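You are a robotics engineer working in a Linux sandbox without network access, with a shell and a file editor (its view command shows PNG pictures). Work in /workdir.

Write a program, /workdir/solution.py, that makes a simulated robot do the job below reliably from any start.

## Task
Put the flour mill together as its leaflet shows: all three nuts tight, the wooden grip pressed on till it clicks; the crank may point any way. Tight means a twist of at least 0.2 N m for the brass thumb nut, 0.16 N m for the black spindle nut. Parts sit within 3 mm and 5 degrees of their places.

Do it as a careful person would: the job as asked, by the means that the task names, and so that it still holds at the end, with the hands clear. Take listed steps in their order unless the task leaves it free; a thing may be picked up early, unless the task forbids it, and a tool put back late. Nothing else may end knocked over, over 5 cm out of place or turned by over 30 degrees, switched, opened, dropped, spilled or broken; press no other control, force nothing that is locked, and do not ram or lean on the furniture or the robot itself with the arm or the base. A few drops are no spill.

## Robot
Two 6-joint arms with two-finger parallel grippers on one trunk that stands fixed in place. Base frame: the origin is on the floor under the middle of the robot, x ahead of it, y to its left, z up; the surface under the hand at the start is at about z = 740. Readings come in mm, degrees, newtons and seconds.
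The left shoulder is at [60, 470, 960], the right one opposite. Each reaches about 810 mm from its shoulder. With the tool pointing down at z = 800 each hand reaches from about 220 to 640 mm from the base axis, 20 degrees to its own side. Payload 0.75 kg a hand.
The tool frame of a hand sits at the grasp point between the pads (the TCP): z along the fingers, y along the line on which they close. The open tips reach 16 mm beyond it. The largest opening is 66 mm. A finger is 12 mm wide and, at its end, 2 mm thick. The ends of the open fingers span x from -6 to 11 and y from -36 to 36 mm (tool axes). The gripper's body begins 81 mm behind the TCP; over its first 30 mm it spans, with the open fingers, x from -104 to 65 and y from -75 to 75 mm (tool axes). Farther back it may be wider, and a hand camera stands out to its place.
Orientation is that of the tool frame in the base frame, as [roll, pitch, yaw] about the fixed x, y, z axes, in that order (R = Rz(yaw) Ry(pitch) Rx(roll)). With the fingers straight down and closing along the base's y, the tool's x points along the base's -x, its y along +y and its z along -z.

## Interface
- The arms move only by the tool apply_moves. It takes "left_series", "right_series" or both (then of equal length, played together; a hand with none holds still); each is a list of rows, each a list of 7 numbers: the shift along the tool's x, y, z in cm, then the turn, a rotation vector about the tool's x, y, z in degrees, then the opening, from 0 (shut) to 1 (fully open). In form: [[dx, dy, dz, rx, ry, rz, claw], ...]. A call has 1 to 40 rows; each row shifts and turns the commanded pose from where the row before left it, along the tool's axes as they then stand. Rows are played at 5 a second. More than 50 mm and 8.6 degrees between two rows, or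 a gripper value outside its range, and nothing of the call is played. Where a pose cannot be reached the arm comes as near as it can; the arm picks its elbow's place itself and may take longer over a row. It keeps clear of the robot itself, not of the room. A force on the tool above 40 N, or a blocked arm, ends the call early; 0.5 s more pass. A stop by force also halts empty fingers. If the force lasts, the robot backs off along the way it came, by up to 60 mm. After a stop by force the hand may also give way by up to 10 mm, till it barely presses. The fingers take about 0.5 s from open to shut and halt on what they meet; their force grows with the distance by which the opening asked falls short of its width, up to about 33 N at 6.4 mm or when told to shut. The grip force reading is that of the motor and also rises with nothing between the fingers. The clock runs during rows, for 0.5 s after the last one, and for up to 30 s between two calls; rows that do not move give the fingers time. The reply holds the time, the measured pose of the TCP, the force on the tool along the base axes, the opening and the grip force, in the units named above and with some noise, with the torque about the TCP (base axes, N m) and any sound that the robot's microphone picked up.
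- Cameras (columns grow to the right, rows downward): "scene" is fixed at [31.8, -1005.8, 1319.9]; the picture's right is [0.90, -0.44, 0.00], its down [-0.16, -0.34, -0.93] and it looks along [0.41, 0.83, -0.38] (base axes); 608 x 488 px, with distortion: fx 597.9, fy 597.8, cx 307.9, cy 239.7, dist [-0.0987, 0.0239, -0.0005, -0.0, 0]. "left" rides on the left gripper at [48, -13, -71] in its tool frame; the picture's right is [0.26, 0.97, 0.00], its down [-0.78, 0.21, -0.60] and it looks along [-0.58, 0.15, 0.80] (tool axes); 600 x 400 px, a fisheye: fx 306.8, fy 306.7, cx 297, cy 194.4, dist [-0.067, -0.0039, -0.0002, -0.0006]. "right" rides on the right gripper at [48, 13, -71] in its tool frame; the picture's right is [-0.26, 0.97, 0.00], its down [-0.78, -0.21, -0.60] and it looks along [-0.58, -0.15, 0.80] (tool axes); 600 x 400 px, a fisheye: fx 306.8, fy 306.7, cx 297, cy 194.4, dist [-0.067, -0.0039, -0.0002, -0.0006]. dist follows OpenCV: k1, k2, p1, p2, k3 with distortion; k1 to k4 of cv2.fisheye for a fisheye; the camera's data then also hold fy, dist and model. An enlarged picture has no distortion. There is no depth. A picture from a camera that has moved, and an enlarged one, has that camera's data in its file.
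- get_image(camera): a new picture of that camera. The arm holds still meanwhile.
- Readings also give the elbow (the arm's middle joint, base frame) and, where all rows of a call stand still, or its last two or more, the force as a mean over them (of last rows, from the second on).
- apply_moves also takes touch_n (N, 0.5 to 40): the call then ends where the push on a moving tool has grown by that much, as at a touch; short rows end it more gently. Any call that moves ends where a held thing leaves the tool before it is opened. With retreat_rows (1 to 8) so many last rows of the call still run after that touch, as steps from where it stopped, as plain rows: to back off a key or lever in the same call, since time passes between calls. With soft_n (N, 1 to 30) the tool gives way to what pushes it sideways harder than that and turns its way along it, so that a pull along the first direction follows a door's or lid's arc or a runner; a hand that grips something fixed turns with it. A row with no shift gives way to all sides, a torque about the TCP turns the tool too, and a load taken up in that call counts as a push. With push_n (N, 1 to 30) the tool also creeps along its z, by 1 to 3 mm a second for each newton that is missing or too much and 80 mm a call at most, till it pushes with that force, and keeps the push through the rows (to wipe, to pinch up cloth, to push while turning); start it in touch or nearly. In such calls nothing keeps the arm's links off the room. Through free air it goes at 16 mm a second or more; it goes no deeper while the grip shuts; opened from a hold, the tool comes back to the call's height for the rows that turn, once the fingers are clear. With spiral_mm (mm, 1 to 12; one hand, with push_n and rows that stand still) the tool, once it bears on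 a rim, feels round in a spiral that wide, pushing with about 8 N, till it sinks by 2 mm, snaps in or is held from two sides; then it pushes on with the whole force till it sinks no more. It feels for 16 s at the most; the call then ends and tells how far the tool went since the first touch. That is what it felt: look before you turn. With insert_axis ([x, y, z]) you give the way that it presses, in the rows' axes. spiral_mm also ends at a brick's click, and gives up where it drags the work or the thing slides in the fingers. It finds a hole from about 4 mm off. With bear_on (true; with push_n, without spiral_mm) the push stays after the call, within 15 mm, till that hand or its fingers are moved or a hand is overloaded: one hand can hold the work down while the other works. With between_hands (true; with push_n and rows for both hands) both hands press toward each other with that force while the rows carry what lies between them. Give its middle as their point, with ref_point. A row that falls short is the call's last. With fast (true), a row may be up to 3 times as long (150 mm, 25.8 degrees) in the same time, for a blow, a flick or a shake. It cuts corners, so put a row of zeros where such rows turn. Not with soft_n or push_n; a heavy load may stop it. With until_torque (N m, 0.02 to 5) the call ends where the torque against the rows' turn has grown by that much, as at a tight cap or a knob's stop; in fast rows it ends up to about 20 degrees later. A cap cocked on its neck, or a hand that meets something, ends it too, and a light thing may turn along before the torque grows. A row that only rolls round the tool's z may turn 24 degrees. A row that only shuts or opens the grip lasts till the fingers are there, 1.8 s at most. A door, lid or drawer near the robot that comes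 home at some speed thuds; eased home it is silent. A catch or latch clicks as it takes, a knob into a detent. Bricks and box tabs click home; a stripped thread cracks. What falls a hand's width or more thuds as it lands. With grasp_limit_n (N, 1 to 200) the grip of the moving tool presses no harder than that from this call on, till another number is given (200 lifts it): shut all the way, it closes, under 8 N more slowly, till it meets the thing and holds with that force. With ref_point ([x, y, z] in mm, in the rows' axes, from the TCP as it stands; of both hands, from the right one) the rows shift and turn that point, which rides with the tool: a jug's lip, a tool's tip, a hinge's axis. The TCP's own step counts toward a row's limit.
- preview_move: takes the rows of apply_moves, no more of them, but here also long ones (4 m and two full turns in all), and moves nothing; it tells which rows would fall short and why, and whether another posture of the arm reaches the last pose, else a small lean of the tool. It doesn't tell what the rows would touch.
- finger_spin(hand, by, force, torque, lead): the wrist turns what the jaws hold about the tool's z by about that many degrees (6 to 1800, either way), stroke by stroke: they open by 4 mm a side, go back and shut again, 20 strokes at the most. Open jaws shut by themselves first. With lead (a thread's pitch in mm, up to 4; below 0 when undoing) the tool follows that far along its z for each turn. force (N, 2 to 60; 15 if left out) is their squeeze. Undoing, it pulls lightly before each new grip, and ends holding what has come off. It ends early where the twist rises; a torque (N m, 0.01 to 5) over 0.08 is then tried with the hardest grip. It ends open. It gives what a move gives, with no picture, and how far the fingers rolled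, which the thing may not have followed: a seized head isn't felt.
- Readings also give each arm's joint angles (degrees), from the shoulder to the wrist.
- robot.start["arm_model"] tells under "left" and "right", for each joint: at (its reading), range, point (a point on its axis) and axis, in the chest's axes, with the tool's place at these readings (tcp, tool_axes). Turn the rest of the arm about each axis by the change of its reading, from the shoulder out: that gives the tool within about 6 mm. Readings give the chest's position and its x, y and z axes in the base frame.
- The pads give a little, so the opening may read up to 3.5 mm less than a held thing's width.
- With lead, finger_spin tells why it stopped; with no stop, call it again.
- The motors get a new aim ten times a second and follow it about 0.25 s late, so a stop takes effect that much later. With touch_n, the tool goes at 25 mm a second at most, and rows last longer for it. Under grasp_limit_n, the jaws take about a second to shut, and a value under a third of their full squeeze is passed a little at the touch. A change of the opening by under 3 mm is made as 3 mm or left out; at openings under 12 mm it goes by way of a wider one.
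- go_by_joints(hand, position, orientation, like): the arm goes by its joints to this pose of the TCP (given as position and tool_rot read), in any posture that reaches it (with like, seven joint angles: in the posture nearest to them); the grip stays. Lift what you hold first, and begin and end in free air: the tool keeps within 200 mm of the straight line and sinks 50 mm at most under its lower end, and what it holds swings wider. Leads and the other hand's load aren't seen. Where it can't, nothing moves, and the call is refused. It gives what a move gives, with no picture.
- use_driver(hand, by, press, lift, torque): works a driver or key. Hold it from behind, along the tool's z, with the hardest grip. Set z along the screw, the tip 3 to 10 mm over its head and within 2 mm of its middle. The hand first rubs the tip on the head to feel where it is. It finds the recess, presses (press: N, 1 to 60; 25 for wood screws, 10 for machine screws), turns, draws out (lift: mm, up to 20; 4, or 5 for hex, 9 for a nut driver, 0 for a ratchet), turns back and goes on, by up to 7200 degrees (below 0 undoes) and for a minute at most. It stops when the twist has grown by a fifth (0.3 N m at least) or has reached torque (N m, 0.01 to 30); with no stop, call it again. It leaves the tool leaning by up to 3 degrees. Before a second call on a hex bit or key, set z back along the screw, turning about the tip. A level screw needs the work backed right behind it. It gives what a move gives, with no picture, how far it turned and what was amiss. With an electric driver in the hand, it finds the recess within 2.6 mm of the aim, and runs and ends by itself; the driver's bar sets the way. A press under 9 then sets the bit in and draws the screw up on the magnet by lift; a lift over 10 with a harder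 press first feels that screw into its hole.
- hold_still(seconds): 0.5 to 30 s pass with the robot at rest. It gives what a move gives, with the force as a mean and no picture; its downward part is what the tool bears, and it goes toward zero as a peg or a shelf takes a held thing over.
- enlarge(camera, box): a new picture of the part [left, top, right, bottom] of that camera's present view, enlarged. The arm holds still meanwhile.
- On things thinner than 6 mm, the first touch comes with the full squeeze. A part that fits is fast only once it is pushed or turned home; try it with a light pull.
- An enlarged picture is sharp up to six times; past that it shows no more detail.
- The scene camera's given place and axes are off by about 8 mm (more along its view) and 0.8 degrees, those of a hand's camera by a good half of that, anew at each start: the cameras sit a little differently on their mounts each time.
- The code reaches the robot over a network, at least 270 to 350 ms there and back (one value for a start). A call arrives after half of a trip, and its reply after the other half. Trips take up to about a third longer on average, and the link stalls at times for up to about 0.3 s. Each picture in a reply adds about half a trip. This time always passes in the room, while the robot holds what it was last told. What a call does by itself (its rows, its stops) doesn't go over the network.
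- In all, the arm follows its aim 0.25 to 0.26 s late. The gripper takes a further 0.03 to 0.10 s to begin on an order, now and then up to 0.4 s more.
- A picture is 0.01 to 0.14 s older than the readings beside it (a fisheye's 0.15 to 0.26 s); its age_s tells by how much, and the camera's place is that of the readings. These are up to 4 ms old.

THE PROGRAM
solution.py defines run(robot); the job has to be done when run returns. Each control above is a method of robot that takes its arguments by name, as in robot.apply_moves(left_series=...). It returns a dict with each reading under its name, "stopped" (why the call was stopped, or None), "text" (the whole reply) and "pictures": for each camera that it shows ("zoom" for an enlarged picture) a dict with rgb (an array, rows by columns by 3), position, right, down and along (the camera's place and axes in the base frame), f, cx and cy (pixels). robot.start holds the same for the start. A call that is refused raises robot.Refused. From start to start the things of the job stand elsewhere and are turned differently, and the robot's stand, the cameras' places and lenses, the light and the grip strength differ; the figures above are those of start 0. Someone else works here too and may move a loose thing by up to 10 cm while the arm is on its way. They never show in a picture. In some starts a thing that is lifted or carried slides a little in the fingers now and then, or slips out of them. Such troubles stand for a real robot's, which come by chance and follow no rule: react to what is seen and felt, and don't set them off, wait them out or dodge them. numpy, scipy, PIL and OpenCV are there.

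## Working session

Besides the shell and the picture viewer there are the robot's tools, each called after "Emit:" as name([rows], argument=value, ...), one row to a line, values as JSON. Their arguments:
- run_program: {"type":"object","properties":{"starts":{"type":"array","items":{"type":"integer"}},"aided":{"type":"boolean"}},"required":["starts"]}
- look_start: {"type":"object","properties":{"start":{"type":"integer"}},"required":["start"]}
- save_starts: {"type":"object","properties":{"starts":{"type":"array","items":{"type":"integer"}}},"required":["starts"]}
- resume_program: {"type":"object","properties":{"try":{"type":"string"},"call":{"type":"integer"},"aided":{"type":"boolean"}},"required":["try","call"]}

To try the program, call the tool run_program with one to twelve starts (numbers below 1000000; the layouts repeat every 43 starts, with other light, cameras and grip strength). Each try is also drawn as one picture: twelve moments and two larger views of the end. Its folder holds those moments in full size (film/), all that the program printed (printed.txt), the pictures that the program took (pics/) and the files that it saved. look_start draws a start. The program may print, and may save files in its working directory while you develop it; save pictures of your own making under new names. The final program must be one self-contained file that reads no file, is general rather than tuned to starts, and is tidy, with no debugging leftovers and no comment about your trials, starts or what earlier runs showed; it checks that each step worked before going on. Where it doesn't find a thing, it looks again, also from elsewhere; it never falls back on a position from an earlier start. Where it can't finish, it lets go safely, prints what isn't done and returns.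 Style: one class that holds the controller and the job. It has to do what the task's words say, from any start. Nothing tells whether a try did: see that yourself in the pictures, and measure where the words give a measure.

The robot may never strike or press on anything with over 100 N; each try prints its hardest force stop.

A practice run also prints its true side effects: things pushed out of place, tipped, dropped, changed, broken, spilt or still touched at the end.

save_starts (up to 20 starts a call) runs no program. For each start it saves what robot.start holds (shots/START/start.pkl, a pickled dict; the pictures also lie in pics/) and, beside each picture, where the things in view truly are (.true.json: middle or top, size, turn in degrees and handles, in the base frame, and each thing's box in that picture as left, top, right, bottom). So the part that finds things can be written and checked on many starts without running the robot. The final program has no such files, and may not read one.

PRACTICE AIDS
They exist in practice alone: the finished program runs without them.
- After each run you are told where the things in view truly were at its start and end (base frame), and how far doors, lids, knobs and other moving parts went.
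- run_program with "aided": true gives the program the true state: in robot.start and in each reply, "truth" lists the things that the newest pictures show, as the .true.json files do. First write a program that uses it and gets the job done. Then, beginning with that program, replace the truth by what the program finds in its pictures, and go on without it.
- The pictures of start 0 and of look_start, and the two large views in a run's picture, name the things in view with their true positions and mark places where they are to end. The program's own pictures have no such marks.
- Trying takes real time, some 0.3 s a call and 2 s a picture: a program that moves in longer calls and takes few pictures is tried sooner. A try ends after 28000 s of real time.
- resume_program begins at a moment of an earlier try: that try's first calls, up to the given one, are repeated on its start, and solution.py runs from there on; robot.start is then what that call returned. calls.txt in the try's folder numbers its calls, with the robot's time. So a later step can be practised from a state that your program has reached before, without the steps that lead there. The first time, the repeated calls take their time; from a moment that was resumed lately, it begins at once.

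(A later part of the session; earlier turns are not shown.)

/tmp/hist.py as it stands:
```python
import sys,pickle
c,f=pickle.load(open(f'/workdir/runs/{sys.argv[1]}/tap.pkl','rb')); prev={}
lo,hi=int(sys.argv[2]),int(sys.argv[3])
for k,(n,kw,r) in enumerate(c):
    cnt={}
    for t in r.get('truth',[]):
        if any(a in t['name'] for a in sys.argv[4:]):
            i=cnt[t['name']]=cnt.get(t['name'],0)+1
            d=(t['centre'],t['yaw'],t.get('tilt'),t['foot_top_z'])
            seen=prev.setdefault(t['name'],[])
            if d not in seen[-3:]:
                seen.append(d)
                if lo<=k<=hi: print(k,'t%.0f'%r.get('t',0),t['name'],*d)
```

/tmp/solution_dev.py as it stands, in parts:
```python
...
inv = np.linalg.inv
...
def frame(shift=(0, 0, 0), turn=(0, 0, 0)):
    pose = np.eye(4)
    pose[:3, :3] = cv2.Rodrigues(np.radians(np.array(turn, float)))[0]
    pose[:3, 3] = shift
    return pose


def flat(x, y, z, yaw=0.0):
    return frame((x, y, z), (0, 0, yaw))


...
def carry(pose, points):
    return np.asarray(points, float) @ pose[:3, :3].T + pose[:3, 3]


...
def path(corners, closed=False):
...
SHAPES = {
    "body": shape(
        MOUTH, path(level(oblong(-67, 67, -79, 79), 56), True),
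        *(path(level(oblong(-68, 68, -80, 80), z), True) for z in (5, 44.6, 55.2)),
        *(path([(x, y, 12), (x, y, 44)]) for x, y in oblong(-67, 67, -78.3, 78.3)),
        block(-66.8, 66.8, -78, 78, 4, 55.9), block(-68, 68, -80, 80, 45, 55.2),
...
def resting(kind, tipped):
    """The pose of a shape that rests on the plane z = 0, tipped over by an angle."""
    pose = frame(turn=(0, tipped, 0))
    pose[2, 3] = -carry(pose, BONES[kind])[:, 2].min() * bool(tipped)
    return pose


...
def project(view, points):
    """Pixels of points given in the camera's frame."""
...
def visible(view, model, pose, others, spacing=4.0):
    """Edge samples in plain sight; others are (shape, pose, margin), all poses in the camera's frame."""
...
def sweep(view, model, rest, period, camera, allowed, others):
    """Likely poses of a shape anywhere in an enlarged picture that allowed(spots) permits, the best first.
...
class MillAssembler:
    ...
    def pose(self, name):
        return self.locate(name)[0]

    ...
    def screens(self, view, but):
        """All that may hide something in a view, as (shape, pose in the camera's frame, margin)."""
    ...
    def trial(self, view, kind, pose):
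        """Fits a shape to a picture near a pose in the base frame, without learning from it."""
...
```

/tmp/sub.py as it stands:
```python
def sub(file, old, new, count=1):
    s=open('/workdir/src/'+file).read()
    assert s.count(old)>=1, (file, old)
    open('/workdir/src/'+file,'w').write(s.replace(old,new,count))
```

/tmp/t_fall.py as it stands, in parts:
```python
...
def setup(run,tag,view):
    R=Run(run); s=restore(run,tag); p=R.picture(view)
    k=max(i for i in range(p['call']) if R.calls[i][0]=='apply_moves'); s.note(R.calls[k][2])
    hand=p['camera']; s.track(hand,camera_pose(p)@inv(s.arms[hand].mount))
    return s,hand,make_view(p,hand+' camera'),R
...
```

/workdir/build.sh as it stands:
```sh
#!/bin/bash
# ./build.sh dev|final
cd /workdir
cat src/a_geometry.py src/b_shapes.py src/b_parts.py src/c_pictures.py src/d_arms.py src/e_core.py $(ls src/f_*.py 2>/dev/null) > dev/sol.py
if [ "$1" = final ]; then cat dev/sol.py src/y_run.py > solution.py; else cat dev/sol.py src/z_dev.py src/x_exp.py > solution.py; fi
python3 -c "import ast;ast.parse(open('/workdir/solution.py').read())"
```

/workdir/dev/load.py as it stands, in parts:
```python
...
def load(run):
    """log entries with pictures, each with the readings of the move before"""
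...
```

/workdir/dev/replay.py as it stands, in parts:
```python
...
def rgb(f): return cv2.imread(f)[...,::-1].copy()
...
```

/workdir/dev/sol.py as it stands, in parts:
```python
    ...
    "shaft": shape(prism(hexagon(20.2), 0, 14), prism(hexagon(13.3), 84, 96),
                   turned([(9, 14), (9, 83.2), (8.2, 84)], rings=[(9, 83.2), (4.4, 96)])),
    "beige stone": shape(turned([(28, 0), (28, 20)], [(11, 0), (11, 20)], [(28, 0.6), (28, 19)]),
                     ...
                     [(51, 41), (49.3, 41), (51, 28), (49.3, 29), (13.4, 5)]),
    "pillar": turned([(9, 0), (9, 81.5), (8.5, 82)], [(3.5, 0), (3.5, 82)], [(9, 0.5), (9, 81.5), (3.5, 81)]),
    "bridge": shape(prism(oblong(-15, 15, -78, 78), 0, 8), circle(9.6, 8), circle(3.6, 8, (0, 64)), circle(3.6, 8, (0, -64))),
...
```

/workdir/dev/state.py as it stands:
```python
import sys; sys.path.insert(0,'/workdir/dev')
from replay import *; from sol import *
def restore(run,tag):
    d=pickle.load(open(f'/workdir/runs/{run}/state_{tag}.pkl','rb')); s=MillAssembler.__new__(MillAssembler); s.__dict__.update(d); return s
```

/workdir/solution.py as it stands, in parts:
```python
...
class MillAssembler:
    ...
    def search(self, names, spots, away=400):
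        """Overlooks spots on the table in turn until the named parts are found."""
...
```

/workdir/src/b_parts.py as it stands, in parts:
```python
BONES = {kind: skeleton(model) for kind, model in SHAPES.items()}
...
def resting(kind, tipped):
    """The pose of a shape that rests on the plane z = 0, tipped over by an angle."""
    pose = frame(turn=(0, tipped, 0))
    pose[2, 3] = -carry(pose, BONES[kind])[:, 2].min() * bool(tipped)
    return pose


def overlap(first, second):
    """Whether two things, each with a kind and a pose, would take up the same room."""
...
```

```bash
cd /workdir && cat runs/041_start0/solution.py | head -60; python3 - <<'E'
import pickle
d=pickle.load(open('/workdir/runs/041_start0/probe.pkl','rb'))
print(type(d), len(d)); print(d[:3] if isinstance(d,list) else list(d.items())[:3])
E
cat shots/9/pics/*scene*.true.json 2>/dev/null | head -c 100; ls shots/9 shots/9/pics
```

```text
from functools import lru_cache
from itertools import combinations, product
from types import SimpleNamespace as Record

import cv2
import numpy as np
from scipy.optimize import milp
from scipy.spatial import ConvexHull
from scipy.spatial.transform import Rotation

X, Y, Z = np.eye(3)
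inv = np.linalg.inv
norm = np.linalg.norm


# ---------------------------------------------------------------- frames (4 x 4; mm and degrees)

def frame(shift=(0, 0, 0), turn=(0, 0, 0)):
    pose = np.eye(4)
    pose[:3, :3] = cv2.Rodrigues(np.radians(np.array(turn, float)))[0]
    pose[:3, 3] = shift
    return pose


def flat(x, y, z, yaw=0.0):
    return frame((x, y, z), (0, 0, yaw))


def nudge(pose, six):
    """The pose shifted and turned about its own origin, along the axes of its parent."""
    moved = frame(turn=six[3:]) @ pose
    moved[:3, 3] = pose[:3, 3] + six[:3]
    return moved


def nudges(pose, sixes):
    moved = np.tile(pose, (len(sixes), 1, 1))
    moved[:, :3, :3] = Rotation.from_rotvec(sixes[:, 3:], degrees=True).as_matrix() @ pose[:3, :3]
    moved[:, :3, 3] += sixes[:, :3]
    return moved


def gap(pose, start):
    """The six numbers that nudge start to pose."""
    turn = Rotation.from_matrix(pose[:3, :3] @ start[:3, :3].T).as_rotvec(degrees=True)
    return np.r_[pose[:3, 3] - start[:3, 3], turn]


def carry(pose, points):
    return np.asarray(points, float) @ pose[:3, :3].T + pose[:3, 3]


def heading(pose):
    return np.degrees(np.arctan2(pose[1, 0], pose[0, 0]))


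def lean(pose):
    return np.degrees(np.arccos(np.clip(pose[2, 2], -1, 1)))


<class 'list'> 176
[('right', -270, 762, 0, -135, 'right hand would fall short: row 25, 26, 27, 28, 29, 30, 31, 32, 33, 34, 35, 36, 37, 38, 39, 40 (row 25: joint 6 at its end (1 is at the shoulder); short by 8.0 mm and 1.0 degrees; no clear posture reaches the last pose from here)'), ('right', -270, 800, 0, -135, 'right hand would fall short: row 23, 24, 25, 26, 27, 28, 29, 30, 31, 32, 33, 34, 35, 36, 37, 38, 39, 40 (row 23: joint 6 at its end (1 is at the shoulder); short by 7.0 mm and 1.0 degrees; no clear posture reaches the last pose from here)'), ('right', -270, 762, 0, -90, "right hand would fall short: row 29, 30, 31, 32, 33, 34, 35, 36, 37, 38, 39, 40 (row 29: the arm would meet the robot's body; short by 4.0 mm and 0.0 degrees; no clear posture reaches the last pose from here)")]
{"time_s": 0.0, "things": [{"name": "red mill body", "centre": [515.0, 0.0, 835.0], "size": [160.0, shots/9:
pics
start.pkl

shots/9/pics:
000_left.json
000_left.png
000_left.true.json
000_right.json
000_right.png
000_right.true.json
000_scene.json
000_scene.png
000_scene.true.json
```

View /workdir/start0/pics/000_scene.png

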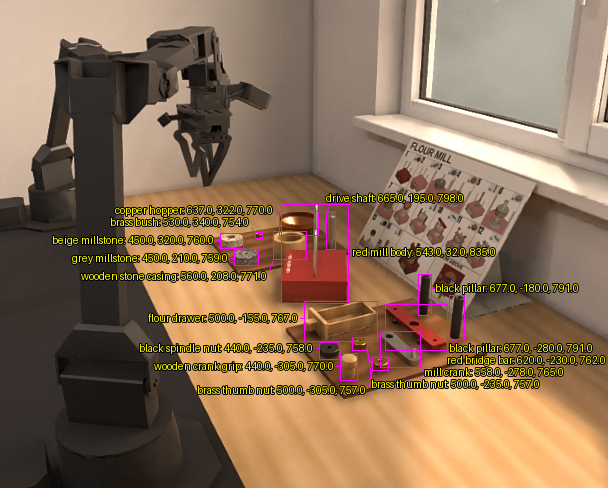

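```bash
cd /workdir && tail -22 runs/041_start0/solution.py; python3 - <<'E'
import pickle,re
d=pickle.load(open('/workdir/runs/041_start0/probe.pkl','rb'))
for h,y,z,t,sw,txt in d:
    m=re.search(r'\(row (\d+): ([^;]*)',txt)
    if h=='right' and z==762: print(h,y,z,t,sw,(m[1],m[2][:40]) if m else 'ok')
E
```

```text
        except Exception as error:
            print(f"Stopped, as {error}. Not done:", ", ".join(name for name in list(PARTS)[1:] if name not in self.done))
            self.free_hands()

def run(robot):
    import pickle
    out = []
    for hand, sign in (("right", -1), ("left", 1)):
        start = reading(robot.start, hand)
        for y in ((-270, 200, -470) if hand == "right" else (0,)):
            for tilt in (0, 30, 45, 60, -30, -45):
                for yaw in range(-135, 181, 45):
                    if hand == "left" and tilt not in (0, 45): continue
                    if y != -270 and hand == "right" and (tilt not in (0, 45, -45) or yaw % 90): continue
                    for z in (762, 800):
                        goal = pointing((400, y, z), yaw, tilt)
                        first = gap(inv(start) @ goal, np.eye(4)); step = goal[:3, :3].T @ (-6 * X) / 10
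                        rows = [[*(first[:3] / 10), *first[3:], 1]] + [[*step, 0, 0, 0, 1]] * 39
                        try: r = robot.preview_move(**{hand + "_series": [[float(v) for v in row] for row in rows]}); text = r["text"]
                        except robot.Refused as e: text = "refused " + str(e)
                        out.append((hand, y, z, tilt, yaw, text))
    pickle.dump(out, open("probe.pkl", "wb"))
right -270 762 0 -135 ('25', 'joint 6 at its end (1 is at the shoulder')
right -270 762 0 -90 ('29', "the arm would meet the robot's body")
right -270 762 0 -45 ('29', "the arm would meet the robot's body")
right -270 762 0 0 ('30', "the arm would meet the robot's body")
right -270 762 0 45 ('29', "the arm would meet the robot's body")
right -270 762 0 90 ('29', "the arm would meet the robot's body")
right -270 762 0 135 ('29', "the arm would meet the robot's body")
right -270 762 0 180 ('35', "the arm would meet the robot's body")
right -270 762 30 -135 ('18', 'joint 6 at its end (1 is at the shoulder')
right -270 762 30 -90 ('27', "the arm would meet the robot's body")
right -270 762 30 -45 ('24', "the arm would meet the robot's body")
right -270 762 30 0 ('23', "the arm would meet the robot's body")
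right -270 762 30 45 ('23', 'joint 6 at its end (1 is at the shoulder')
right -270 762 30 90 ('27', "the arm would meet the robot's body")
right -270 762 30 135 ('32', "the arm would meet the robot's body")
right -270 762 30 180 ('38', "the arm would meet the robot's body")
right -270 762 45 -135 ('16', 'joint 6 at its end (1 is at the shoulder')
right -270 762 45 -90 ('27', "the arm would meet the robot's body")
right -270 762 45 -45 ('21', "the arm would meet the robot's body")
right -270 762 45 0 ('20', "the arm would meet the robot's body")
right -270 762 45 45 ('1', "the arm can't take that pose from this p")
right -270 762 45 90 ('27', 'joint 6 at its end (1 is at the shoulder')
right -270 762 45 135 ('34', "the arm would meet the robot's body")
right -270 762 45 180 ('39', "the arm would meet the robot's body")
right -270 762 60 -135 ('16', 'joint 6 at its end (1 is at the shoulder')
right -270 762 60 -90 ('27', "the arm would meet the robot's body")
right -270 762 60 -45 ('17', "the arm would meet the robot's body")
right -270 762 60 0 ('6', 'joint 6 at its end (1 is at the shoulder')
right -270 762 60 45 ('1', "the arm can't take that pose from this p")
right -270 762 60 90 ('18', 'joint 6 at its end (1 is at the shoulder')
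right -270 762 60 135 ('34', "the arm would meet the robot's body")
right -270 762 60 180 ('1', 'joint 6 at its end (1 is at the shoulder')
right -270 762 -30 -135 ('19', "the arm would meet the robot's body")
right -270 762 -30 -90 ('27', "the arm would meet the robot's body")
right -270 762 -30 -45 ('33', "the arm would meet the robot's body")
right -270 762 -30 0 ('38', "the arm would meet the robot's body")
right -270 762 -30 45 ('32', "the arm would meet the robot's body")
right -270 762 -30 90 ('27', "the arm would meet the robot's body")
right -270 762 -30 135 ('19', "the arm would meet the robot's body")
right -270 762 -30 180 ('13', "the arm would meet the robot's body")
right -270 762 -45 -135 ('18', "the arm would meet the robot's body")
right -270 762 -45 -90 ('27', "the arm would meet the robot's body")
right -270 762 -45 -45 ('34', "the arm would meet the robot's body")
right -270 762 -45 0 ('38', "the arm would meet the robot's body")
right -270 762 -45 45 ('34', "the arm would meet the robot's body")
right -270 762 -45 90 ('27', "the arm would meet the robot's body")
right -270 762 -45 135 ('18', "the arm would meet the robot's body")
right -270 762 -45 180 ('12', "the arm would meet the robot's body")
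right 200 762 0 -90 ('1', 'the arm would meet the other arm')
right 200 762 0 0 ('1', 'the arm would meet the other arm')
right 200 762 0 90 ('1', 'the arm would meet the other arm')
right 200 762 0 180 ('1', 'the arm would meet the other arm')
right 200 762 45 -90 ('1', 'the arm would meet the other arm')
right 200 762 45 0 ('1', 'the arm would meet the other arm')
right 200 762 45 90 ('1', 'the arm would meet the other arm')
right 200 762 45 180 ('1', 'joint 2 at its end (1 is at the shoulder')
right 200 762 -45 -90 ('1', 'joint 2 at its end (1 is at the shoulder')
right 200 762 -45 0 ('1', 'the arm would meet the other arm')
right 200 762 -45 90 ('1', 'the arm would meet the other arm')
right 200 762 -45 180 ('1', 'the arm would meet the other arm')
right -470 762 0 -90 ('27', "the arm would meet the robot's body")
right -470 762 0 0 ('30', "the arm would meet the robot's body")
right -470 762 0 90 ('27', "the arm would meet the robot's body")
right -470 762 0 180 ('1', 'joint 6 at its end (1 is at the shoulder')
right -470 762 45 -90 ('27', "the arm would meet the robot's body")
right -470 762 45 0 ('1', 'joint 6 at its end (1 is at the shoulder')
right -470 762 45 90 ('27', "the arm would meet the robot's body")
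right -470 762 45 180 ('1', 'joint 6 at its end (1 is at the shoulder')
right -470 762 -45 -90 ('27', "the arm would meet the robot's body")
right -470 762 -45 0 ('38', "the arm would meet the robot's body")
right -470 762 -45 90 ('27', "the arm would meet the robot's body")
right -470 762 -45 180 ('1', 'joint 4 at its end (1 is at the shoulder')
```

```bash
cd /workdir && grep -n "slipped\|slid in\|left the tool" runs/0[23]*/log.txt | cut -c1-170 | head -30; n=$(grep -n "slipped" runs/039_start3/log.txt | head -1 | cut -d: -f1); sed -n "$((n-16)),$((n+3))p" runs/039_start3/log.txt | cut -c1-170
```

```text
runs/029_start2/log.txt:5:   #2 apply_moves stopped in row 7 (right hand): the held thing left the tool; the commanded pose is now the measured one stopped in row 7 (righ
runs/030_start2/log.txt:22:   #13 apply_moves stopped in row 1 (right hand): the held thing left the tool; the commanded pose is now the measured one stopped in row 1 (ri
runs/032_start2/log.txt:40:! Setback in pass_gate the thumb nut 1 slid in the fingers
runs/032_start2/log.txt:41:! Setback in place the thumb nut 1 slid in the fingers
runs/032_start2/log.txt:42:note the thumb nut 1 slid in the fingers
runs/032_start2/log.txt:409:   #233 apply_moves stopped in row 3 (left hand): the held thing left the tool; the commanded pose is now the measured one stopped in row 3 (l
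runs/032_start2/log.txt:411:! Setback in place the thumb nut 1 slipped out
runs/032_start2/log.txt:412:note the thumb nut 1 slipped out
runs/037_start2/log.txt:37:    raise Setback(f"the {arm.held} slipped out")
runs/037_start2/log.txt:38:<run_path>.Setback: the grip slipped out
runs/039_start0/log.txt:1501:   #747 apply_moves stopped in row 9 (right hand): the held thing left the tool; the commanded pose is now the measured one stopped in row 9 
runs/039_start3/log.txt:744:! Setback in pass_gate the casing slid in the fingers
runs/039_start3/log.txt:745:! Setback in place the casing slid in the fingers
runs/039_start3/log.txt:746:note the casing slid in the fingers
runs/039_start3/log.txt:1619:   #798 apply_moves stopped in row 7 (right hand): the held thing left the tool; the commanded pose is now the measured one heard: thud | sto
runs/039_start3/log.txt:1621:! Setback in place the thumb nut 2 slipped out
runs/039_start3/log.txt:1622:note the thumb nut 2 slipped out
runs/039_start4/log.txt:1760:   #901 apply_moves stopped in row 5 (right hand): the held thing left the tool; the commanded pose is now the measured one stopped in row 5 
runs/039_start4/log.txt:1762:note the crank slipped out
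runs/039_start6/log.txt:532:! Setback in pass_gate the hopper slid in the fingers
runs/039_start6/log.txt:533:! Setback in place the hopper slid in the fingers
runs/039_start6/log.txt:534:note the hopper slid in the fingers
runs/039_start6/log.txt:536:   #315 apply_moves stopped in row 26 (left hand): the held thing left the tool; the commanded pose is now the measured one stopped in row 26 
runs/039_start6/log.txt:538:! Setback in set_down the hopper slipped out
   #786 right to [ 509. -234.  838.] err [ 2.   0.8 -1.7 -0.5 -0.  -0.1] F [1. 0. 3.] w 66.0
   #786 left  to [178. 161. 980.] err [ 0.5  1.8 -4.8  0.8  0.5  0.3] F [-1.  2. -1.] w 66.0
   v294 right thumb nut 2   ok  0.79 n 296 u0.5 [-3.4  2.   0.6 -0.   0.  -0. ] 0.4s
   #788 right to [ 506. -232.  788.] err [ 1.3  0.8 -0.6 -0.1  0.1 -0.3] F [ 0. -0.  3.] w 66.0
   v295 right thumb nut 2   ok  0.72 n 313 u2.1 [-0.1  0.1  1.2 -0.   0.   0. ] 0.5s
   #790 squeeze {'right': 46} [(46.0, 0.1)]
   #791 right to [ 506. -232.  769.] err [ 0.2 -0.8  1.7  0.3  0.1 -0.1] F [0. 1. 3.] w 46.0
   #792 right to [ 506. -232.  769.] err [ 0.8 -1.8  0.4 -0.2 -0.3 -0.1] F [-1. -1.  2.] w 46.0
   #793 right to [ 506. -232.  769.] err [-1.5  1.1 -1.6  0.1  0.2  0.1] F [-3. -2.  1.] w 46.0
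   #794 squeeze {'right': 0} [(24.8, 32.4)]
   #795 right to [ 504. -231.  793.] err [-1.1 -0.4 -4.2 -0.1  0.3  0. ] F [ 2.  1. -6.] w 24.8
   v296 right thumb nut 2   ok  0.93 n 284 u2.1 [-0.5 -0.5  1.8 -1.2  0.9  0. ] 0.3s
> place #796 t1743 thumb nut 2 right
   v297 left  body          ok  0.78 n 687 u0.8 [ 0.2 -0.2  0.2 -0.   0.   0. ] 0.2s
   #798 apply_moves stopped in row 7 (right hand): the held thing left the tool; the commanded pose is now the measured one heard: thud | stopped in row 7 (right hand): t
   #798 right to [357. -32. 932.] err [ 130.  -181.   -45.    -0.3    1.5   51.9] F [-8. -5. -0.] w 0.0
! Setback in place the thumb nut 2 slipped out
note the thumb nut 2 slipped out
   #799 right to [ 487. -213.  886.] err [-0.   0.4  0.2  0.  -0.1  0.1] F [-6. -5. -0.] w 0.0
   #800 squeeze {'right': 7.0} [(6.0, 0.1)]
```

```bash
cd /workdir && for x in "039_start0 1501" "039_start4 1760" "039_start6 536" "029_start2 5" "030_start2 22" "032_start2 409"; do set -- $x; echo "== $1"; sed -n "$(($2>4?$2-4:1)),$(($2+2))p" runs/$1/log.txt | cut -c1-150; done; grep -h "^note" runs/039_start*/log.txt | cut -c1-100
```

```text
== 039_start0
   v269 right bridge        ok  0.76 n 208 u1.3 [-0.1  0.3 -0.2  0.1 -0.   0. ] 0.1s
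   #745 right to [305.  -2. 941.] err [-1.  -0.3 -2.4 -0.4 -0.  -0.1] F [ 5. 13.  0.] w 43.9
   nut [ -0.2  -0.2 188.2] off [-1.  -0.3 -2.4]
   #746 squeeze {'right': 30.5} [(31.0, 3.0)]
   #747 apply_moves stopped in row 9 (right hand): the held thing left the tool; the commanded pose is now the measured one stopped in row 9 (right ha
   #747 roll 300 -> 50.9397362024467 [303.9  -2.2 938.5] F [3. 7. 3.] w 30.4 31.4
   #748 squeeze {'right': 44} [(44.6, 0.0)]
== 039_start4
   #897 squeeze {'right': 45} [(45.0, 0.2)]
   #898 right to [ 558. -267.  768.] err [ 1.3  1.7  2.6  0.  -0.2  0.2] F [3. 2. 3.] w 45.0
   #899 right to [ 558. -267.  768.] err [-0.3  0.9 -1.1  0.1 -0.3  0.1] F [2. 1. 4.] w 44.8
   #900 squeeze {'right': 0} [(22.0, 33.2)]
   #901 apply_moves stopped in row 5 (right hand): the held thing left the tool; the commanded pose is now the measured one stopped in row 5 (right ha
   #901 right to [ 558. -266.  791.] err [-0.7 -1.8 -3.5 -0.3  0.8 -0.2] F [ 5.  2. -1.] w 0.0
note the crank slipped out
== 039_start6
! Setback in pass_gate the hopper slid in the fingers
! Setback in place the hopper slid in the fingers
note the hopper slid in the fingers
> set_down #314 t782 left
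   #315 apply_moves stopped in row 26 (left hand): the held thing left the tool; the commanded pose is now the measured one stopped in row 26 (left ha
   #315 left  to [596. 357. 819.] err [-1.   1.1  1.1 -0.5 -0.1 -0. ] F [ 4. -2. -0.] w 0.0
! Setback in set_down the hopper slipped out
== 029_start2
[[-175.0, 175.0], [-104.0, 70.0], [0.0, 0.0], [2.0, 178.0], [-175.0, 175.0], [-105.0, 126.0], [-175.0, 175.0]]
   #1 right to [248.  31. 905.] err [-0.7  0.3  2.6  0.3 -0.3  0. ] F [2. 1. 8.] w 24.9 strain [ 0.   0.4 -0.2  0.2  0.2  0. ]
out 5.62583344729033
pressed t 758.4 tcp [247.3  31.1 907.3] roll 3.2 F [1.5, 1.3, 8.4] Tz 0.01 w 24.9 33.0
   #2 apply_moves stopped in row 7 (right hand): the held thing left the tool; the commanded pose is now the measured one stopped in row 7 (right hand
back t 761.1 tcp [223.6  35.1 902. ] roll -149.1 F [1.9, 6.8, 4.1] Tz 0.0 w 0.0 24.1
   true [([249.0, 43.0, 898.0], -121.0)]
== 030_start2
   true [([247.0, 28.0, 898.0], -52.0, 0)] held [ 8.6  0.8 14.9]
back t 767.9 tcp [231.8  30.5 904.4] roll -112.8 F [-8.5, -12.0, 9.7] T [-0.07, 0.0, -0.25] w 20.9 32.3
   v006 right thumb nut 1   ok  0.79 n 288 u2.5 [7.  0.5 1.2 0.2 1.3 0.1] 0.3s
   true [([249.0, 31.0, 899.0], -55.0, 1)] held [15.5  0.6 13.8]
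   #13 apply_moves stopped in row 1 (right hand): the held thing left the tool; the commanded pose is now the measured one stopped in row 1 (right han
back t 770.1 tcp [223.4  34.7 902.2] roll -133.7 F [0.6, 1.4, 1.4] T [-0.04, 0.06, 0.01] w 0.0 24.1
   v007 right thumb nut 1   ok  0.75 n 263 u5.3 [ 9.9 -0.5  0.9  1.3 -0.1 -0.1] 0.3s
== 032_start2
   #230 left  to [247.  29. 933.] err [  1.6   6.3 -14.6   2.2   0.8   0.4] F [  0.   4. -24.] w 24.2
   v040 left  thumb nut 1   JLT 0.77 n 248 u1.1 [ 0.1 -1.3 -7.4  1.6  1.4  0. ] 0.5s
> place #231 t1064 thumb nut 1 left
   v041 right body          JLT 0.70 n 588 u0.7 [ 0.4  4.2  0.2  0.   0.  -3.3] 0.6s
   #233 apply_moves stopped in row 3 (left hand): the held thing left the tool; the commanded pose is now the measured one stopped in row 3 (left hand
   #233 left  to [249.  37. 940.] err [-1.3 -7.5 24.7  0.3  0.9 -6.9] F [ 3. -5.  2.] w 0.0
! Setback in place the thumb nut 1 slipped out
note missing []
note survey drawer [ 517. -155.  769.] off by 17
note missing []
note the casing does not go on
note the casing slid in the fingers
note the thumb nut 1 does not show in the fingers
note the thumb nut 2 slipped out
note the thumb nut 2 is not where it was
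note the thumb nut 2 does not show in the fingers
note the thumb nut 2 does not show in the fingers
note the thumb nut 2 does not show in the fingers
note missing []
note the casing does not go on
note the casing does not go on
note the crank slipped out
note survey drawer [ 518. -150.  768.] off by 18
note missing []
note the bridge is not in its place
note the bridge is not where it was
note the bridge was not found
note the bridge is not where it was
note the bridge was not found
note survey drawer [ 520. -149.  767.] off by 21
note survey pillar 1 [ 690. -172.  790.] off by 15
note survey pillar 2 [ 689. -272.  790.] off by 14
note survey thumb nut 2 [ 515. -301.  752.] off by 16
note missing []
note the hopper slid in the fingers
```

```bash
cd /workdir && cp -r src src_bak8 && python3 - <<'E'
import sys; sys.path.insert(0,'/tmp')
from sub import sub
sub('b_parts.py','''    pose = frame(turn=(0, tipped, 0))
    pose[2, 3] = -carry(pose, BONES[kind])[:, 2].min() * bool(tipped)
    return pose
''','''    pose = frame(turn=(0, tipped, 0))
    points = carry(pose, BONES[kind])
    if tipped:
        pose[:3, 3] = -(points[:, 0].min() + points[:, 0].max()) / 2, 0, -points[:, 2].min()
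    return pose
''')
E
./build.sh dev && timeout 300 python3 /tmp/t_fall.py; for s in 7 8 9; do python3 /tmp/hist.py 040_start$s 0 9999 shaft | head -8 | cut -c1-100; echo; done
```

```text
040_start9 72 26 1.7s
   [662. 229. 759.] -38 -> [661. 232. 756.] -35 0.53 []
   [661. 232. 762.] -41 -> [661. 232. 756.] -35 0.50 []
   [649. 236. 757.] 144 -> [630. 239. 777.] 145 0.42 []
   [709. -43. 759.] -83 -> [712. -50. 757.] -85 0.36 []
   [462. 364. 756.] 2 -> [464. 367. 745.] 3 0.37 []
   [717. -57. 754.] -85 -> [726. -63. 746.] -84 0.36 []
   [714. -47. 754.] -82 -> [719. -55. 752.] -85 0.34 []
   [713. -51. 757.] -84 -> [720. -57. 751.] -85 0.36 []
040_start9 74 12 1.8s
   [666. 230. 760.] -39 -> [663. 232. 755.] -35 0.50 []
   [463. 364. 758.] -0 -> [466. 363. 757.] -1 0.31 []
   [657. 229. 762.] 142 -> [649. 237. 763.] 140 0.36 []
   [705.  89. 758.] -74 -> [707.  89. 754.] -74 0.28 []
   [617. 303. 763.] -92 -> [604. 305. 774.] -92 0.29 ['hopper']
   [705.  87. 757.] -78 -> [699.  90. 761.] -80 0.31 []
   [697.  91. 762.] -78 -> [697.  92. 763.] -79 0.32 []
   [706.  84. 755.] -74 -> [705.  89. 757.] -75 0.30 []
040_start7 81 29 1.6s
   [507. 280. 759.] -4 -> [503. 279. 763.] -4 0.60 ['beige stone']
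   [506. 278. 761.] -5 -> [503. 279. 763.] -4 0.60 ['beige stone']
   [508. 281. 756.] 175 -> [525. 276. 738.] 174 0.39 []
   [686. -33. 761.] -84 -> [691. -37. 758.] -84 0.33 []
   [695. -56. 755.] -84 -> [696. -60. 754.] -85 0.35 []
   [694. -42. 756.] -84 -> [697. -43. 753.] -85 0.33 []
   [686. -16. 761.] -85 -> [689. -17. 759.] -87 0.35 []
   [687. -44. 761.] -83 -> [686. -47. 761.] -87 0.32 []
040_start8 82 26 1.6s
   [595. 180. 763.] -1 -> [588. 183. 775.] 1 0.50 ['casing']
   [610. 177. 760.] -1 -> [619. 172. 757.] 1 0.32 ['casing']
   [436. 152. 765.] -2 -> [435. 157. 777.] 2 0.41 []
   [616. 176. 757.] -179 -> [631. 175. 743.] -179 0.43 []
   [435. 353. 763.] 2 -> [442. 357. 752.] 1 0.31 []
   [671.  95. 764.] -83 -> [672.  96. 767.] -84 0.24 []
   [621. 174. 757.] 4 -> [625. 172. 751.] 2 0.41 ['casing']
   [621. -31. 758.] -91 -> [616. -25. 763.] -94 0.28 []
0 t0 drive shaft [665.0, 195.0, 798.0] -90.0 0 [750.0, 846.0]
163 t370 drive shaft [665.0, 194.0, 798.0] -90.0 1 [750.0, 846.0]
164 t372 drive shaft [665.0, 194.0, 817.0] -90.0 1 [768.0, 865.0]
165 t0 drive shaft [665.0, 194.0, 817.0] -90.0 1 [769.0, 865.0]
166 t376 drive shaft [539.0, 234.0, 906.0] -91.0 32 [859.0, 952.0]
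167 t378 drive shaft [509.0, 282.0, 759.0] 86.0 91 [743.0, 775.0]
243 t613 drive shaft [509.0, 284.0, 759.0] 87.0 92 [743.0, 775.0]
244 t615 drive shaft [507.0, 284.0, 782.0] 87.0 92 [765.0, 798.0]

0 t0 drive shaft [650.0, 183.0, 798.0] -89.0 0 [750.0, 846.0]
172 t407 drive shaft [650.0, 182.0, 798.0] -89.0 0 [750.0, 846.0]
173 t408 drive shaft [649.0, 183.0, 816.0] -89.0 1 [768.0, 864.0]
175 t413 drive shaft [526.0, 188.0, 912.0] -89.0 29 [865.0, 960.0]
176 t414 drive shaft [555.0, 194.0, 801.0] -90.0 91 [785.0, 817.0]

0 t0 drive shaft [666.0, 176.0, 798.0] -92.0 0 [750.0, 846.0]
135 t326 drive shaft [667.0, 176.0, 798.0] -91.0 0 [750.0, 846.0]
136 t328 drive shaft [664.0, 177.0, 814.0] -92.0 1 [766.0, 862.0]
138 t333 drive shaft [564.0, 209.0, 904.0] -92.0 32 [858.0, 951.0]
139 t335 drive shaft [647.0, 236.0, 760.0] 58.0 92 [746.0, 774.0]
204 t552 drive shaft [646.0, 234.0, 760.0] 59.0 92 [745.0, 774.0]
205 t555 drive shaft [642.0, 226.0, 760.0] 66.0 92 [744.0, 776.0]
207 t558 drive shaft [641.0, 226.0, 760.0] 66.0 92 [744.0, 776.0]
```

```bash
cd /workdir && cat > /tmp/t_fall2.py <<'E'
import sys; sys.path.insert(0,'/tmp')
from t_fall import *
ims=[]
for run,view in [('040_start9',72),('040_start7',81),('040_start8',82)]:
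    s,hand,wide,R=setup(run,'dropshaft',view); kind='shaft'; s.fallen.add(kind)
    camera=s.pose(hand+' camera')
    rest=flat(0,0,750 if view!=82 else 790)@resting(kind,90)@flat(0,0,0,30)
    poses=sweep(wide,SHAPES[kind],rest,360,camera,lambda p:np.ones(len(p),bool),s.screens(wide,None))
    gs=sorted([s.trial(wide,kind,p) for p in poses[:8]],key=lambda g:-g.score)
    print([(round(g.score,2),carry(g.pose,48*Z).round()) for g in gs[:3]])
    g=gs[0]; P,T=visible(wide,SHAPES[kind],inv(camera)@g.pose,[],2); px=project(wide,carry(inv(camera)@g.pose,P))
    c=px.mean(0).astype(int); im=cv2.resize(wide.rgb.astype('u1'),None,fx=2,fy=2,interpolation=cv2.INTER_CUBIC); raw=im.copy()
    for u,v in (px*2+0.5).astype(int): im[v,u]=(0,255,0)
    x0,y0=np.clip(c*2-220,0,1200-440); ims.append(np.vstack([raw[y0:y0+440,x0:x0+440],im[y0:y0+440,x0:x0+440]]))
cv2.imwrite('/tmp/o.png',np.hstack(ims)[...,::-1])
E
timeout 200 python3 /tmp/t_fall2.py
```

```text
[(np.float64(0.53), array([661., 232., 756.])), (np.float64(0.5), array([661., 232., 756.])), (np.float64(0.42), array([630., 239., 777.]))]
[(np.float64(0.6), array([503., 279., 763.])), (np.float64(0.6), array([503., 279., 763.])), (np.float64(0.39), array([525., 276., 738.]))]
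[(np.float64(0.56), array([555., 191., 804.])), (np.float64(0.52), array([555., 191., 804.])), (np.float64(0.32), array([569., 113., 809.]))]
```

View /tmp/o.png

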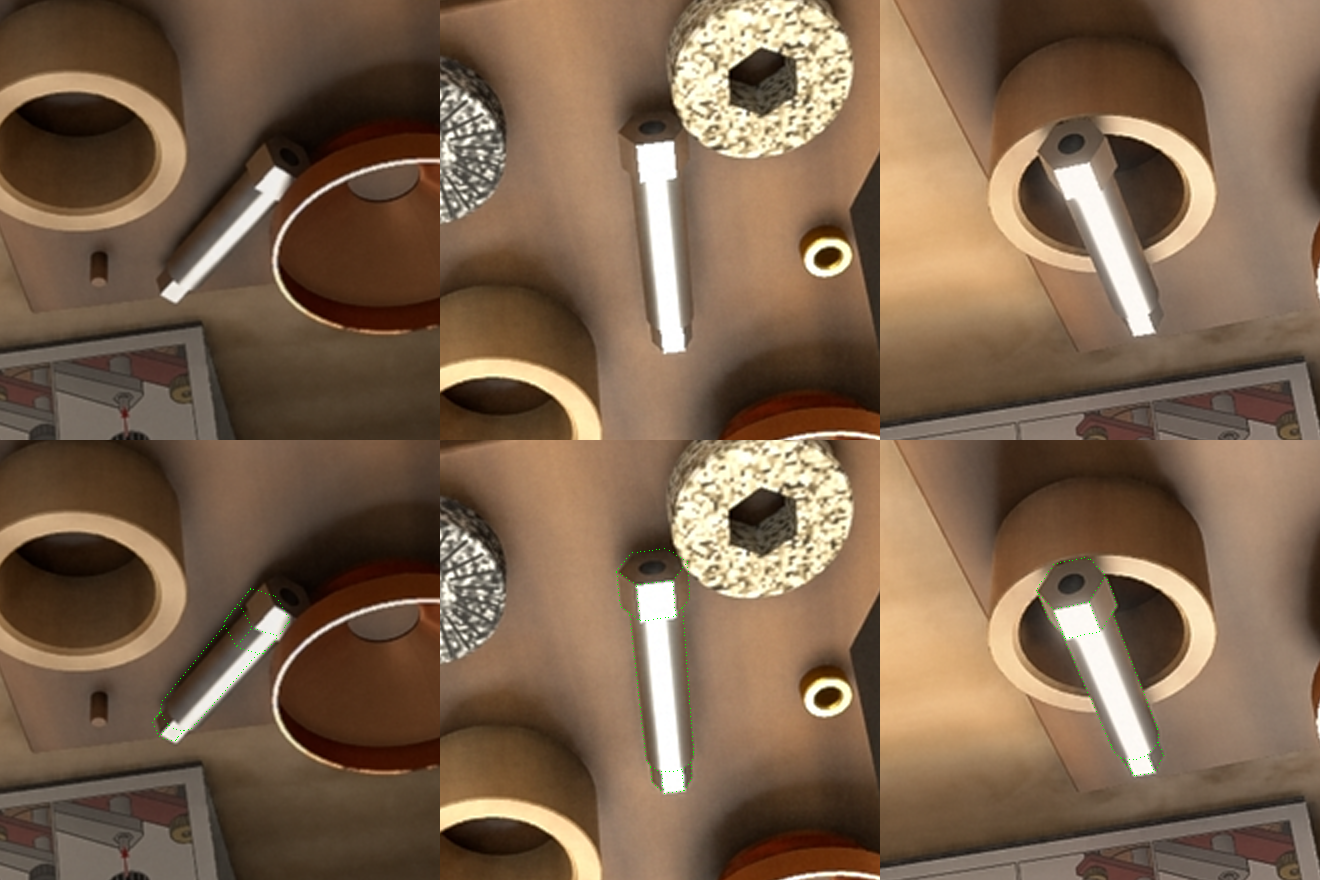

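```bash
cd /workdir && python3 - <<'E'
import sys; sys.path.insert(0,'/tmp')
from sub import sub
sub('b_parts.py','rings=[(9, 83.2), (4.4, 96)])','rings=[(9, 83.2), (4.4, 96), (4.4, 0)])')
sub('b_parts.py','[(9, 0.5), (9, 81.5), (3.5, 81)])','[(9, 0.5), (9, 81.5), (3.5, 81), (3.5, 1)])')
E
./build.sh dev; timeout 200 python3 /tmp/t_fall2.py;  timeout 300 python3 /tmp/t_fall.py | head -12; grep -n "note dropped grip" -A12 runs/040_start*/log.txt | grep "guesses\|v[0-9][0-9][0-9]" | cut -c1-200 | head -12
```

```text
[(np.float64(0.53), array([661., 232., 756.])), (np.float64(0.5), array([661., 232., 756.])), (np.float64(0.42), array([630., 239., 777.]))]
[(np.float64(0.6), array([503., 279., 763.])), (np.float64(0.6), array([503., 279., 763.])), (np.float64(0.39), array([525., 276., 738.]))]
[(np.float64(0.56), array([555., 191., 804.])), (np.float64(0.52), array([555., 191., 804.])), (np.float64(0.32), array([569., 113., 809.]))]
040_start9 72 26 1.5s
   [662. 229. 759.] -38 -> [661. 232. 756.] -35 0.53 []
   [661. 232. 762.] -41 -> [661. 232. 756.] -35 0.50 []
   [649. 236. 757.] 144 -> [630. 239. 777.] 145 0.42 []
   [709. -43. 759.] -83 -> [712. -50. 757.] -85 0.36 []
   [462. 364. 756.] 2 -> [464. 367. 745.] 3 0.37 []
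   [717. -57. 754.] -85 -> [726. -63. 746.] -84 0.36 []
   [714. -47. 754.] -82 -> [719. -55. 752.] -85 0.34 []
   [713. -51. 757.] -84 -> [720. -57. 751.] -85 0.36 []
040_start9 74 12 1.6s
   [666. 230. 760.] -39 -> [663. 232. 755.] -35 0.50 []
   [463. 364. 758.] -0 -> [466. 363. 757.] -1 0.31 []
runs/040_start1/log.txt-327-   v102 right body          ok  0.80 n 208 u1.3 [ 1.3 -0.4 -0.6 -0.  -0.1 -0.1] 0.2s
runs/040_start1/log.txt-328-   guesses [('grip', np.float64(0.77), 6, 239.0, -229.0, 780.0)]
runs/040_start1/log.txt-329-   guesses [('grip', np.float64(0.77), 6, 239.0, -229.0, 780.0)]
runs/040_start8/log.txt-545-   v401 right body          ok  0.84 n 405 u0.7 [ 0.4  0.   0.  -0.  -0.1  0. ] 0.2s
runs/040_start8/log.txt-546-   guesses [('grip', np.float64(0.26), 7, 433.0, -281.0, 729.0)]
runs/040_start8/log.txt-547-   guesses [('grip', np.float64(0.26), 7, 433.0, -281.0, 729.0)]
runs/040_start9/log.txt-295-   v131 right body          ok  0.80 n 302 u1.2 [ 0.9  0.3  0.2  0.1 -0.1  0. ] 0.2s
runs/040_start9/log.txt-296-   guesses [('grip', np.float64(0.66), 81, 318.0, -279.0, 746.0), ('grip', np.float64(0.43), 3, 320.0, -277.0, 727.0)]
runs/040_start9/log.txt-297-   guesses [('grip', np.float64(0.66), 81, 318.0, -279.0, 746.0), ('grip', np.float64(0.43), 3, 320.0, -277.0, 727.0)]Traceback (most recent call last):
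  File "<stdin>", line 3, in <module>
  File "/tmp/sub.py", line 3, in sub
    assert s.count(old)>=1, (file, old)
           ^^^^^^^^^^^^^^^
AssertionError: ('b_parts.py', 'rings=[(9, 83.2), (4.4, 96)])')
```

```bash
cd /workdir && python3 - <<'E'
import sys; sys.path.insert(0,'/tmp')
from sub import sub
sub('b_shapes.py','rings=[(9, 83.2), (4.4, 96)])','rings=[(9, 83.2), (4.4, 96), (4.4, 0)])')
sub('b_shapes.py','[(9, 0.5), (9, 81.5), (3.5, 81)])','[(9, 0.5), (9, 81.5), (3.5, 81), (3.5, 1)])')
E
./build.sh dev; timeout 200 python3 /tmp/t_fall2.py;  timeout 300 python3 /tmp/t_fall.py | head -12; sed -n 290,310p runs/040_start9/log.txt | cut -c1-150
```

```text
[(np.float64(0.53), array([635., 239., 773.])), (np.float64(0.43), array([672., 232., 740.])), (np.float64(0.39), array([633., 239., 775.]))]
[(np.float64(0.62), array([504., 279., 762.])), (np.float64(0.61), array([504., 279., 762.])), (np.float64(0.35), array([506., 277., 750.]))]
[(np.float64(0.6), array([556., 191., 803.])), (np.float64(0.54), array([557., 190., 802.])), (np.float64(0.33), array([571., 113., 807.]))]
040_start9 72 21 1.5s
   [653. 237. 757.] -37 -> [635. 239. 773.] -38 0.53 []
   [656. 237. 757.] 136 -> [633. 239. 775.] 144 0.39 []
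   [455. 159. 766.] -2 -> [452. 165. 783.] -1 0.38 []
   [649. 236. 757.] 144 -> [672. 232. 740.] 145 0.43 []
   [461. 362. 763.] 1 -> [462. 363. 756.] 1 0.35 []
   [461. 361. 763.] 1 -> [464. 362. 759.] -1 0.36 []
   [714. -47. 754.] -82 -> [716. -53. 754.] -86 0.31 []
   [709. -43. 759.] -83 -> [716. -52. 754.] -83 0.32 []
040_start9 74 8 1.7s
   [666. 230. 760.] -39 -> [662. 232. 756.] -36 0.44 []
   [463. 363. 758.] 1 -> [470. 367. 744.] -0 0.35 []
> recover #247 t634 grip
> find #247 t634 grip
> search #247 t634
   #248 right to [ 257. -310.  990.] err [-0.4 -0.8  2.9  0.4 -0.4  0.1] F [ 0.  0. -4.] w 66.0
   #248 left  to [182. 160. 978.] err [ 0.7  0.1 -3.8  0.6  0.1  0. ] F [-2.  5. -2.] w 66.0
   v131 right body          ok  0.80 n 302 u1.2 [ 0.9  0.3  0.2  0.1 -0.1  0. ] 0.2s
   guesses [('grip', np.float64(0.66), 81, 318.0, -279.0, 746.0), ('grip', np.float64(0.43), 3, 320.0, -277.0, 727.0)]
   guesses [('grip', np.float64(0.66), 81, 318.0, -279.0, 746.0), ('grip', np.float64(0.43), 3, 320.0, -277.0, 727.0)]
> search #251 t640 340
   est grip [ 335.6 -273.9  754. ] z 740.0..767.9 yaw -6.8 lean 81.4 true [([330.0, -277.0, 752.0], [732.0, 772.0], -96.0, 82)]
> stand_up #251 t640 grip
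   plan_turn grip right cost 29.7 lean 81 -> 0 tool tilt 26 -> 55 [ 300. -210.  740.] 0.3s
> grasp #251 t640 grip 29.699152588624248 right
   #252 right to [ 353. -272.  842.] err [-0.1  1.3 -6.9 -0.4  0.6  0.2] F [1. 1. 2.] w 66.0
   #252 left  to [182. 160. 978.] err [ 0.2 -1.1  0.4  0.   0.2 -0.1] F [ 0. -1. -4.] w 66.0
   v134 right grip          ok  0.60 n 310 u0.5 [ 1.1  0.2  0.1  0.1 -0.8  0. ] 0.6s
   #254 right to [ 354. -272.  793.] err [ 0.3 -0.7  1.6  0.1 -0.2 -0. ] F [2. 2. 4.] w 66.0
   v135 right grip          ok  0.56 n 311 u0.2 [-0.1 -0.1  0.1 -0.   0.1 -0. ] 0.5s
   #256 squeeze {'right': 46} [(45.9, 0.1)]
   #257 right to [ 354. -272.  763.] err [ 0.5 -0.   0.6  0.2 -0.2 -0. ] F [ 0. -1.  1.] w 45.9
   #258 squeeze {'right': 0} [(24.3, 32.8)]
```

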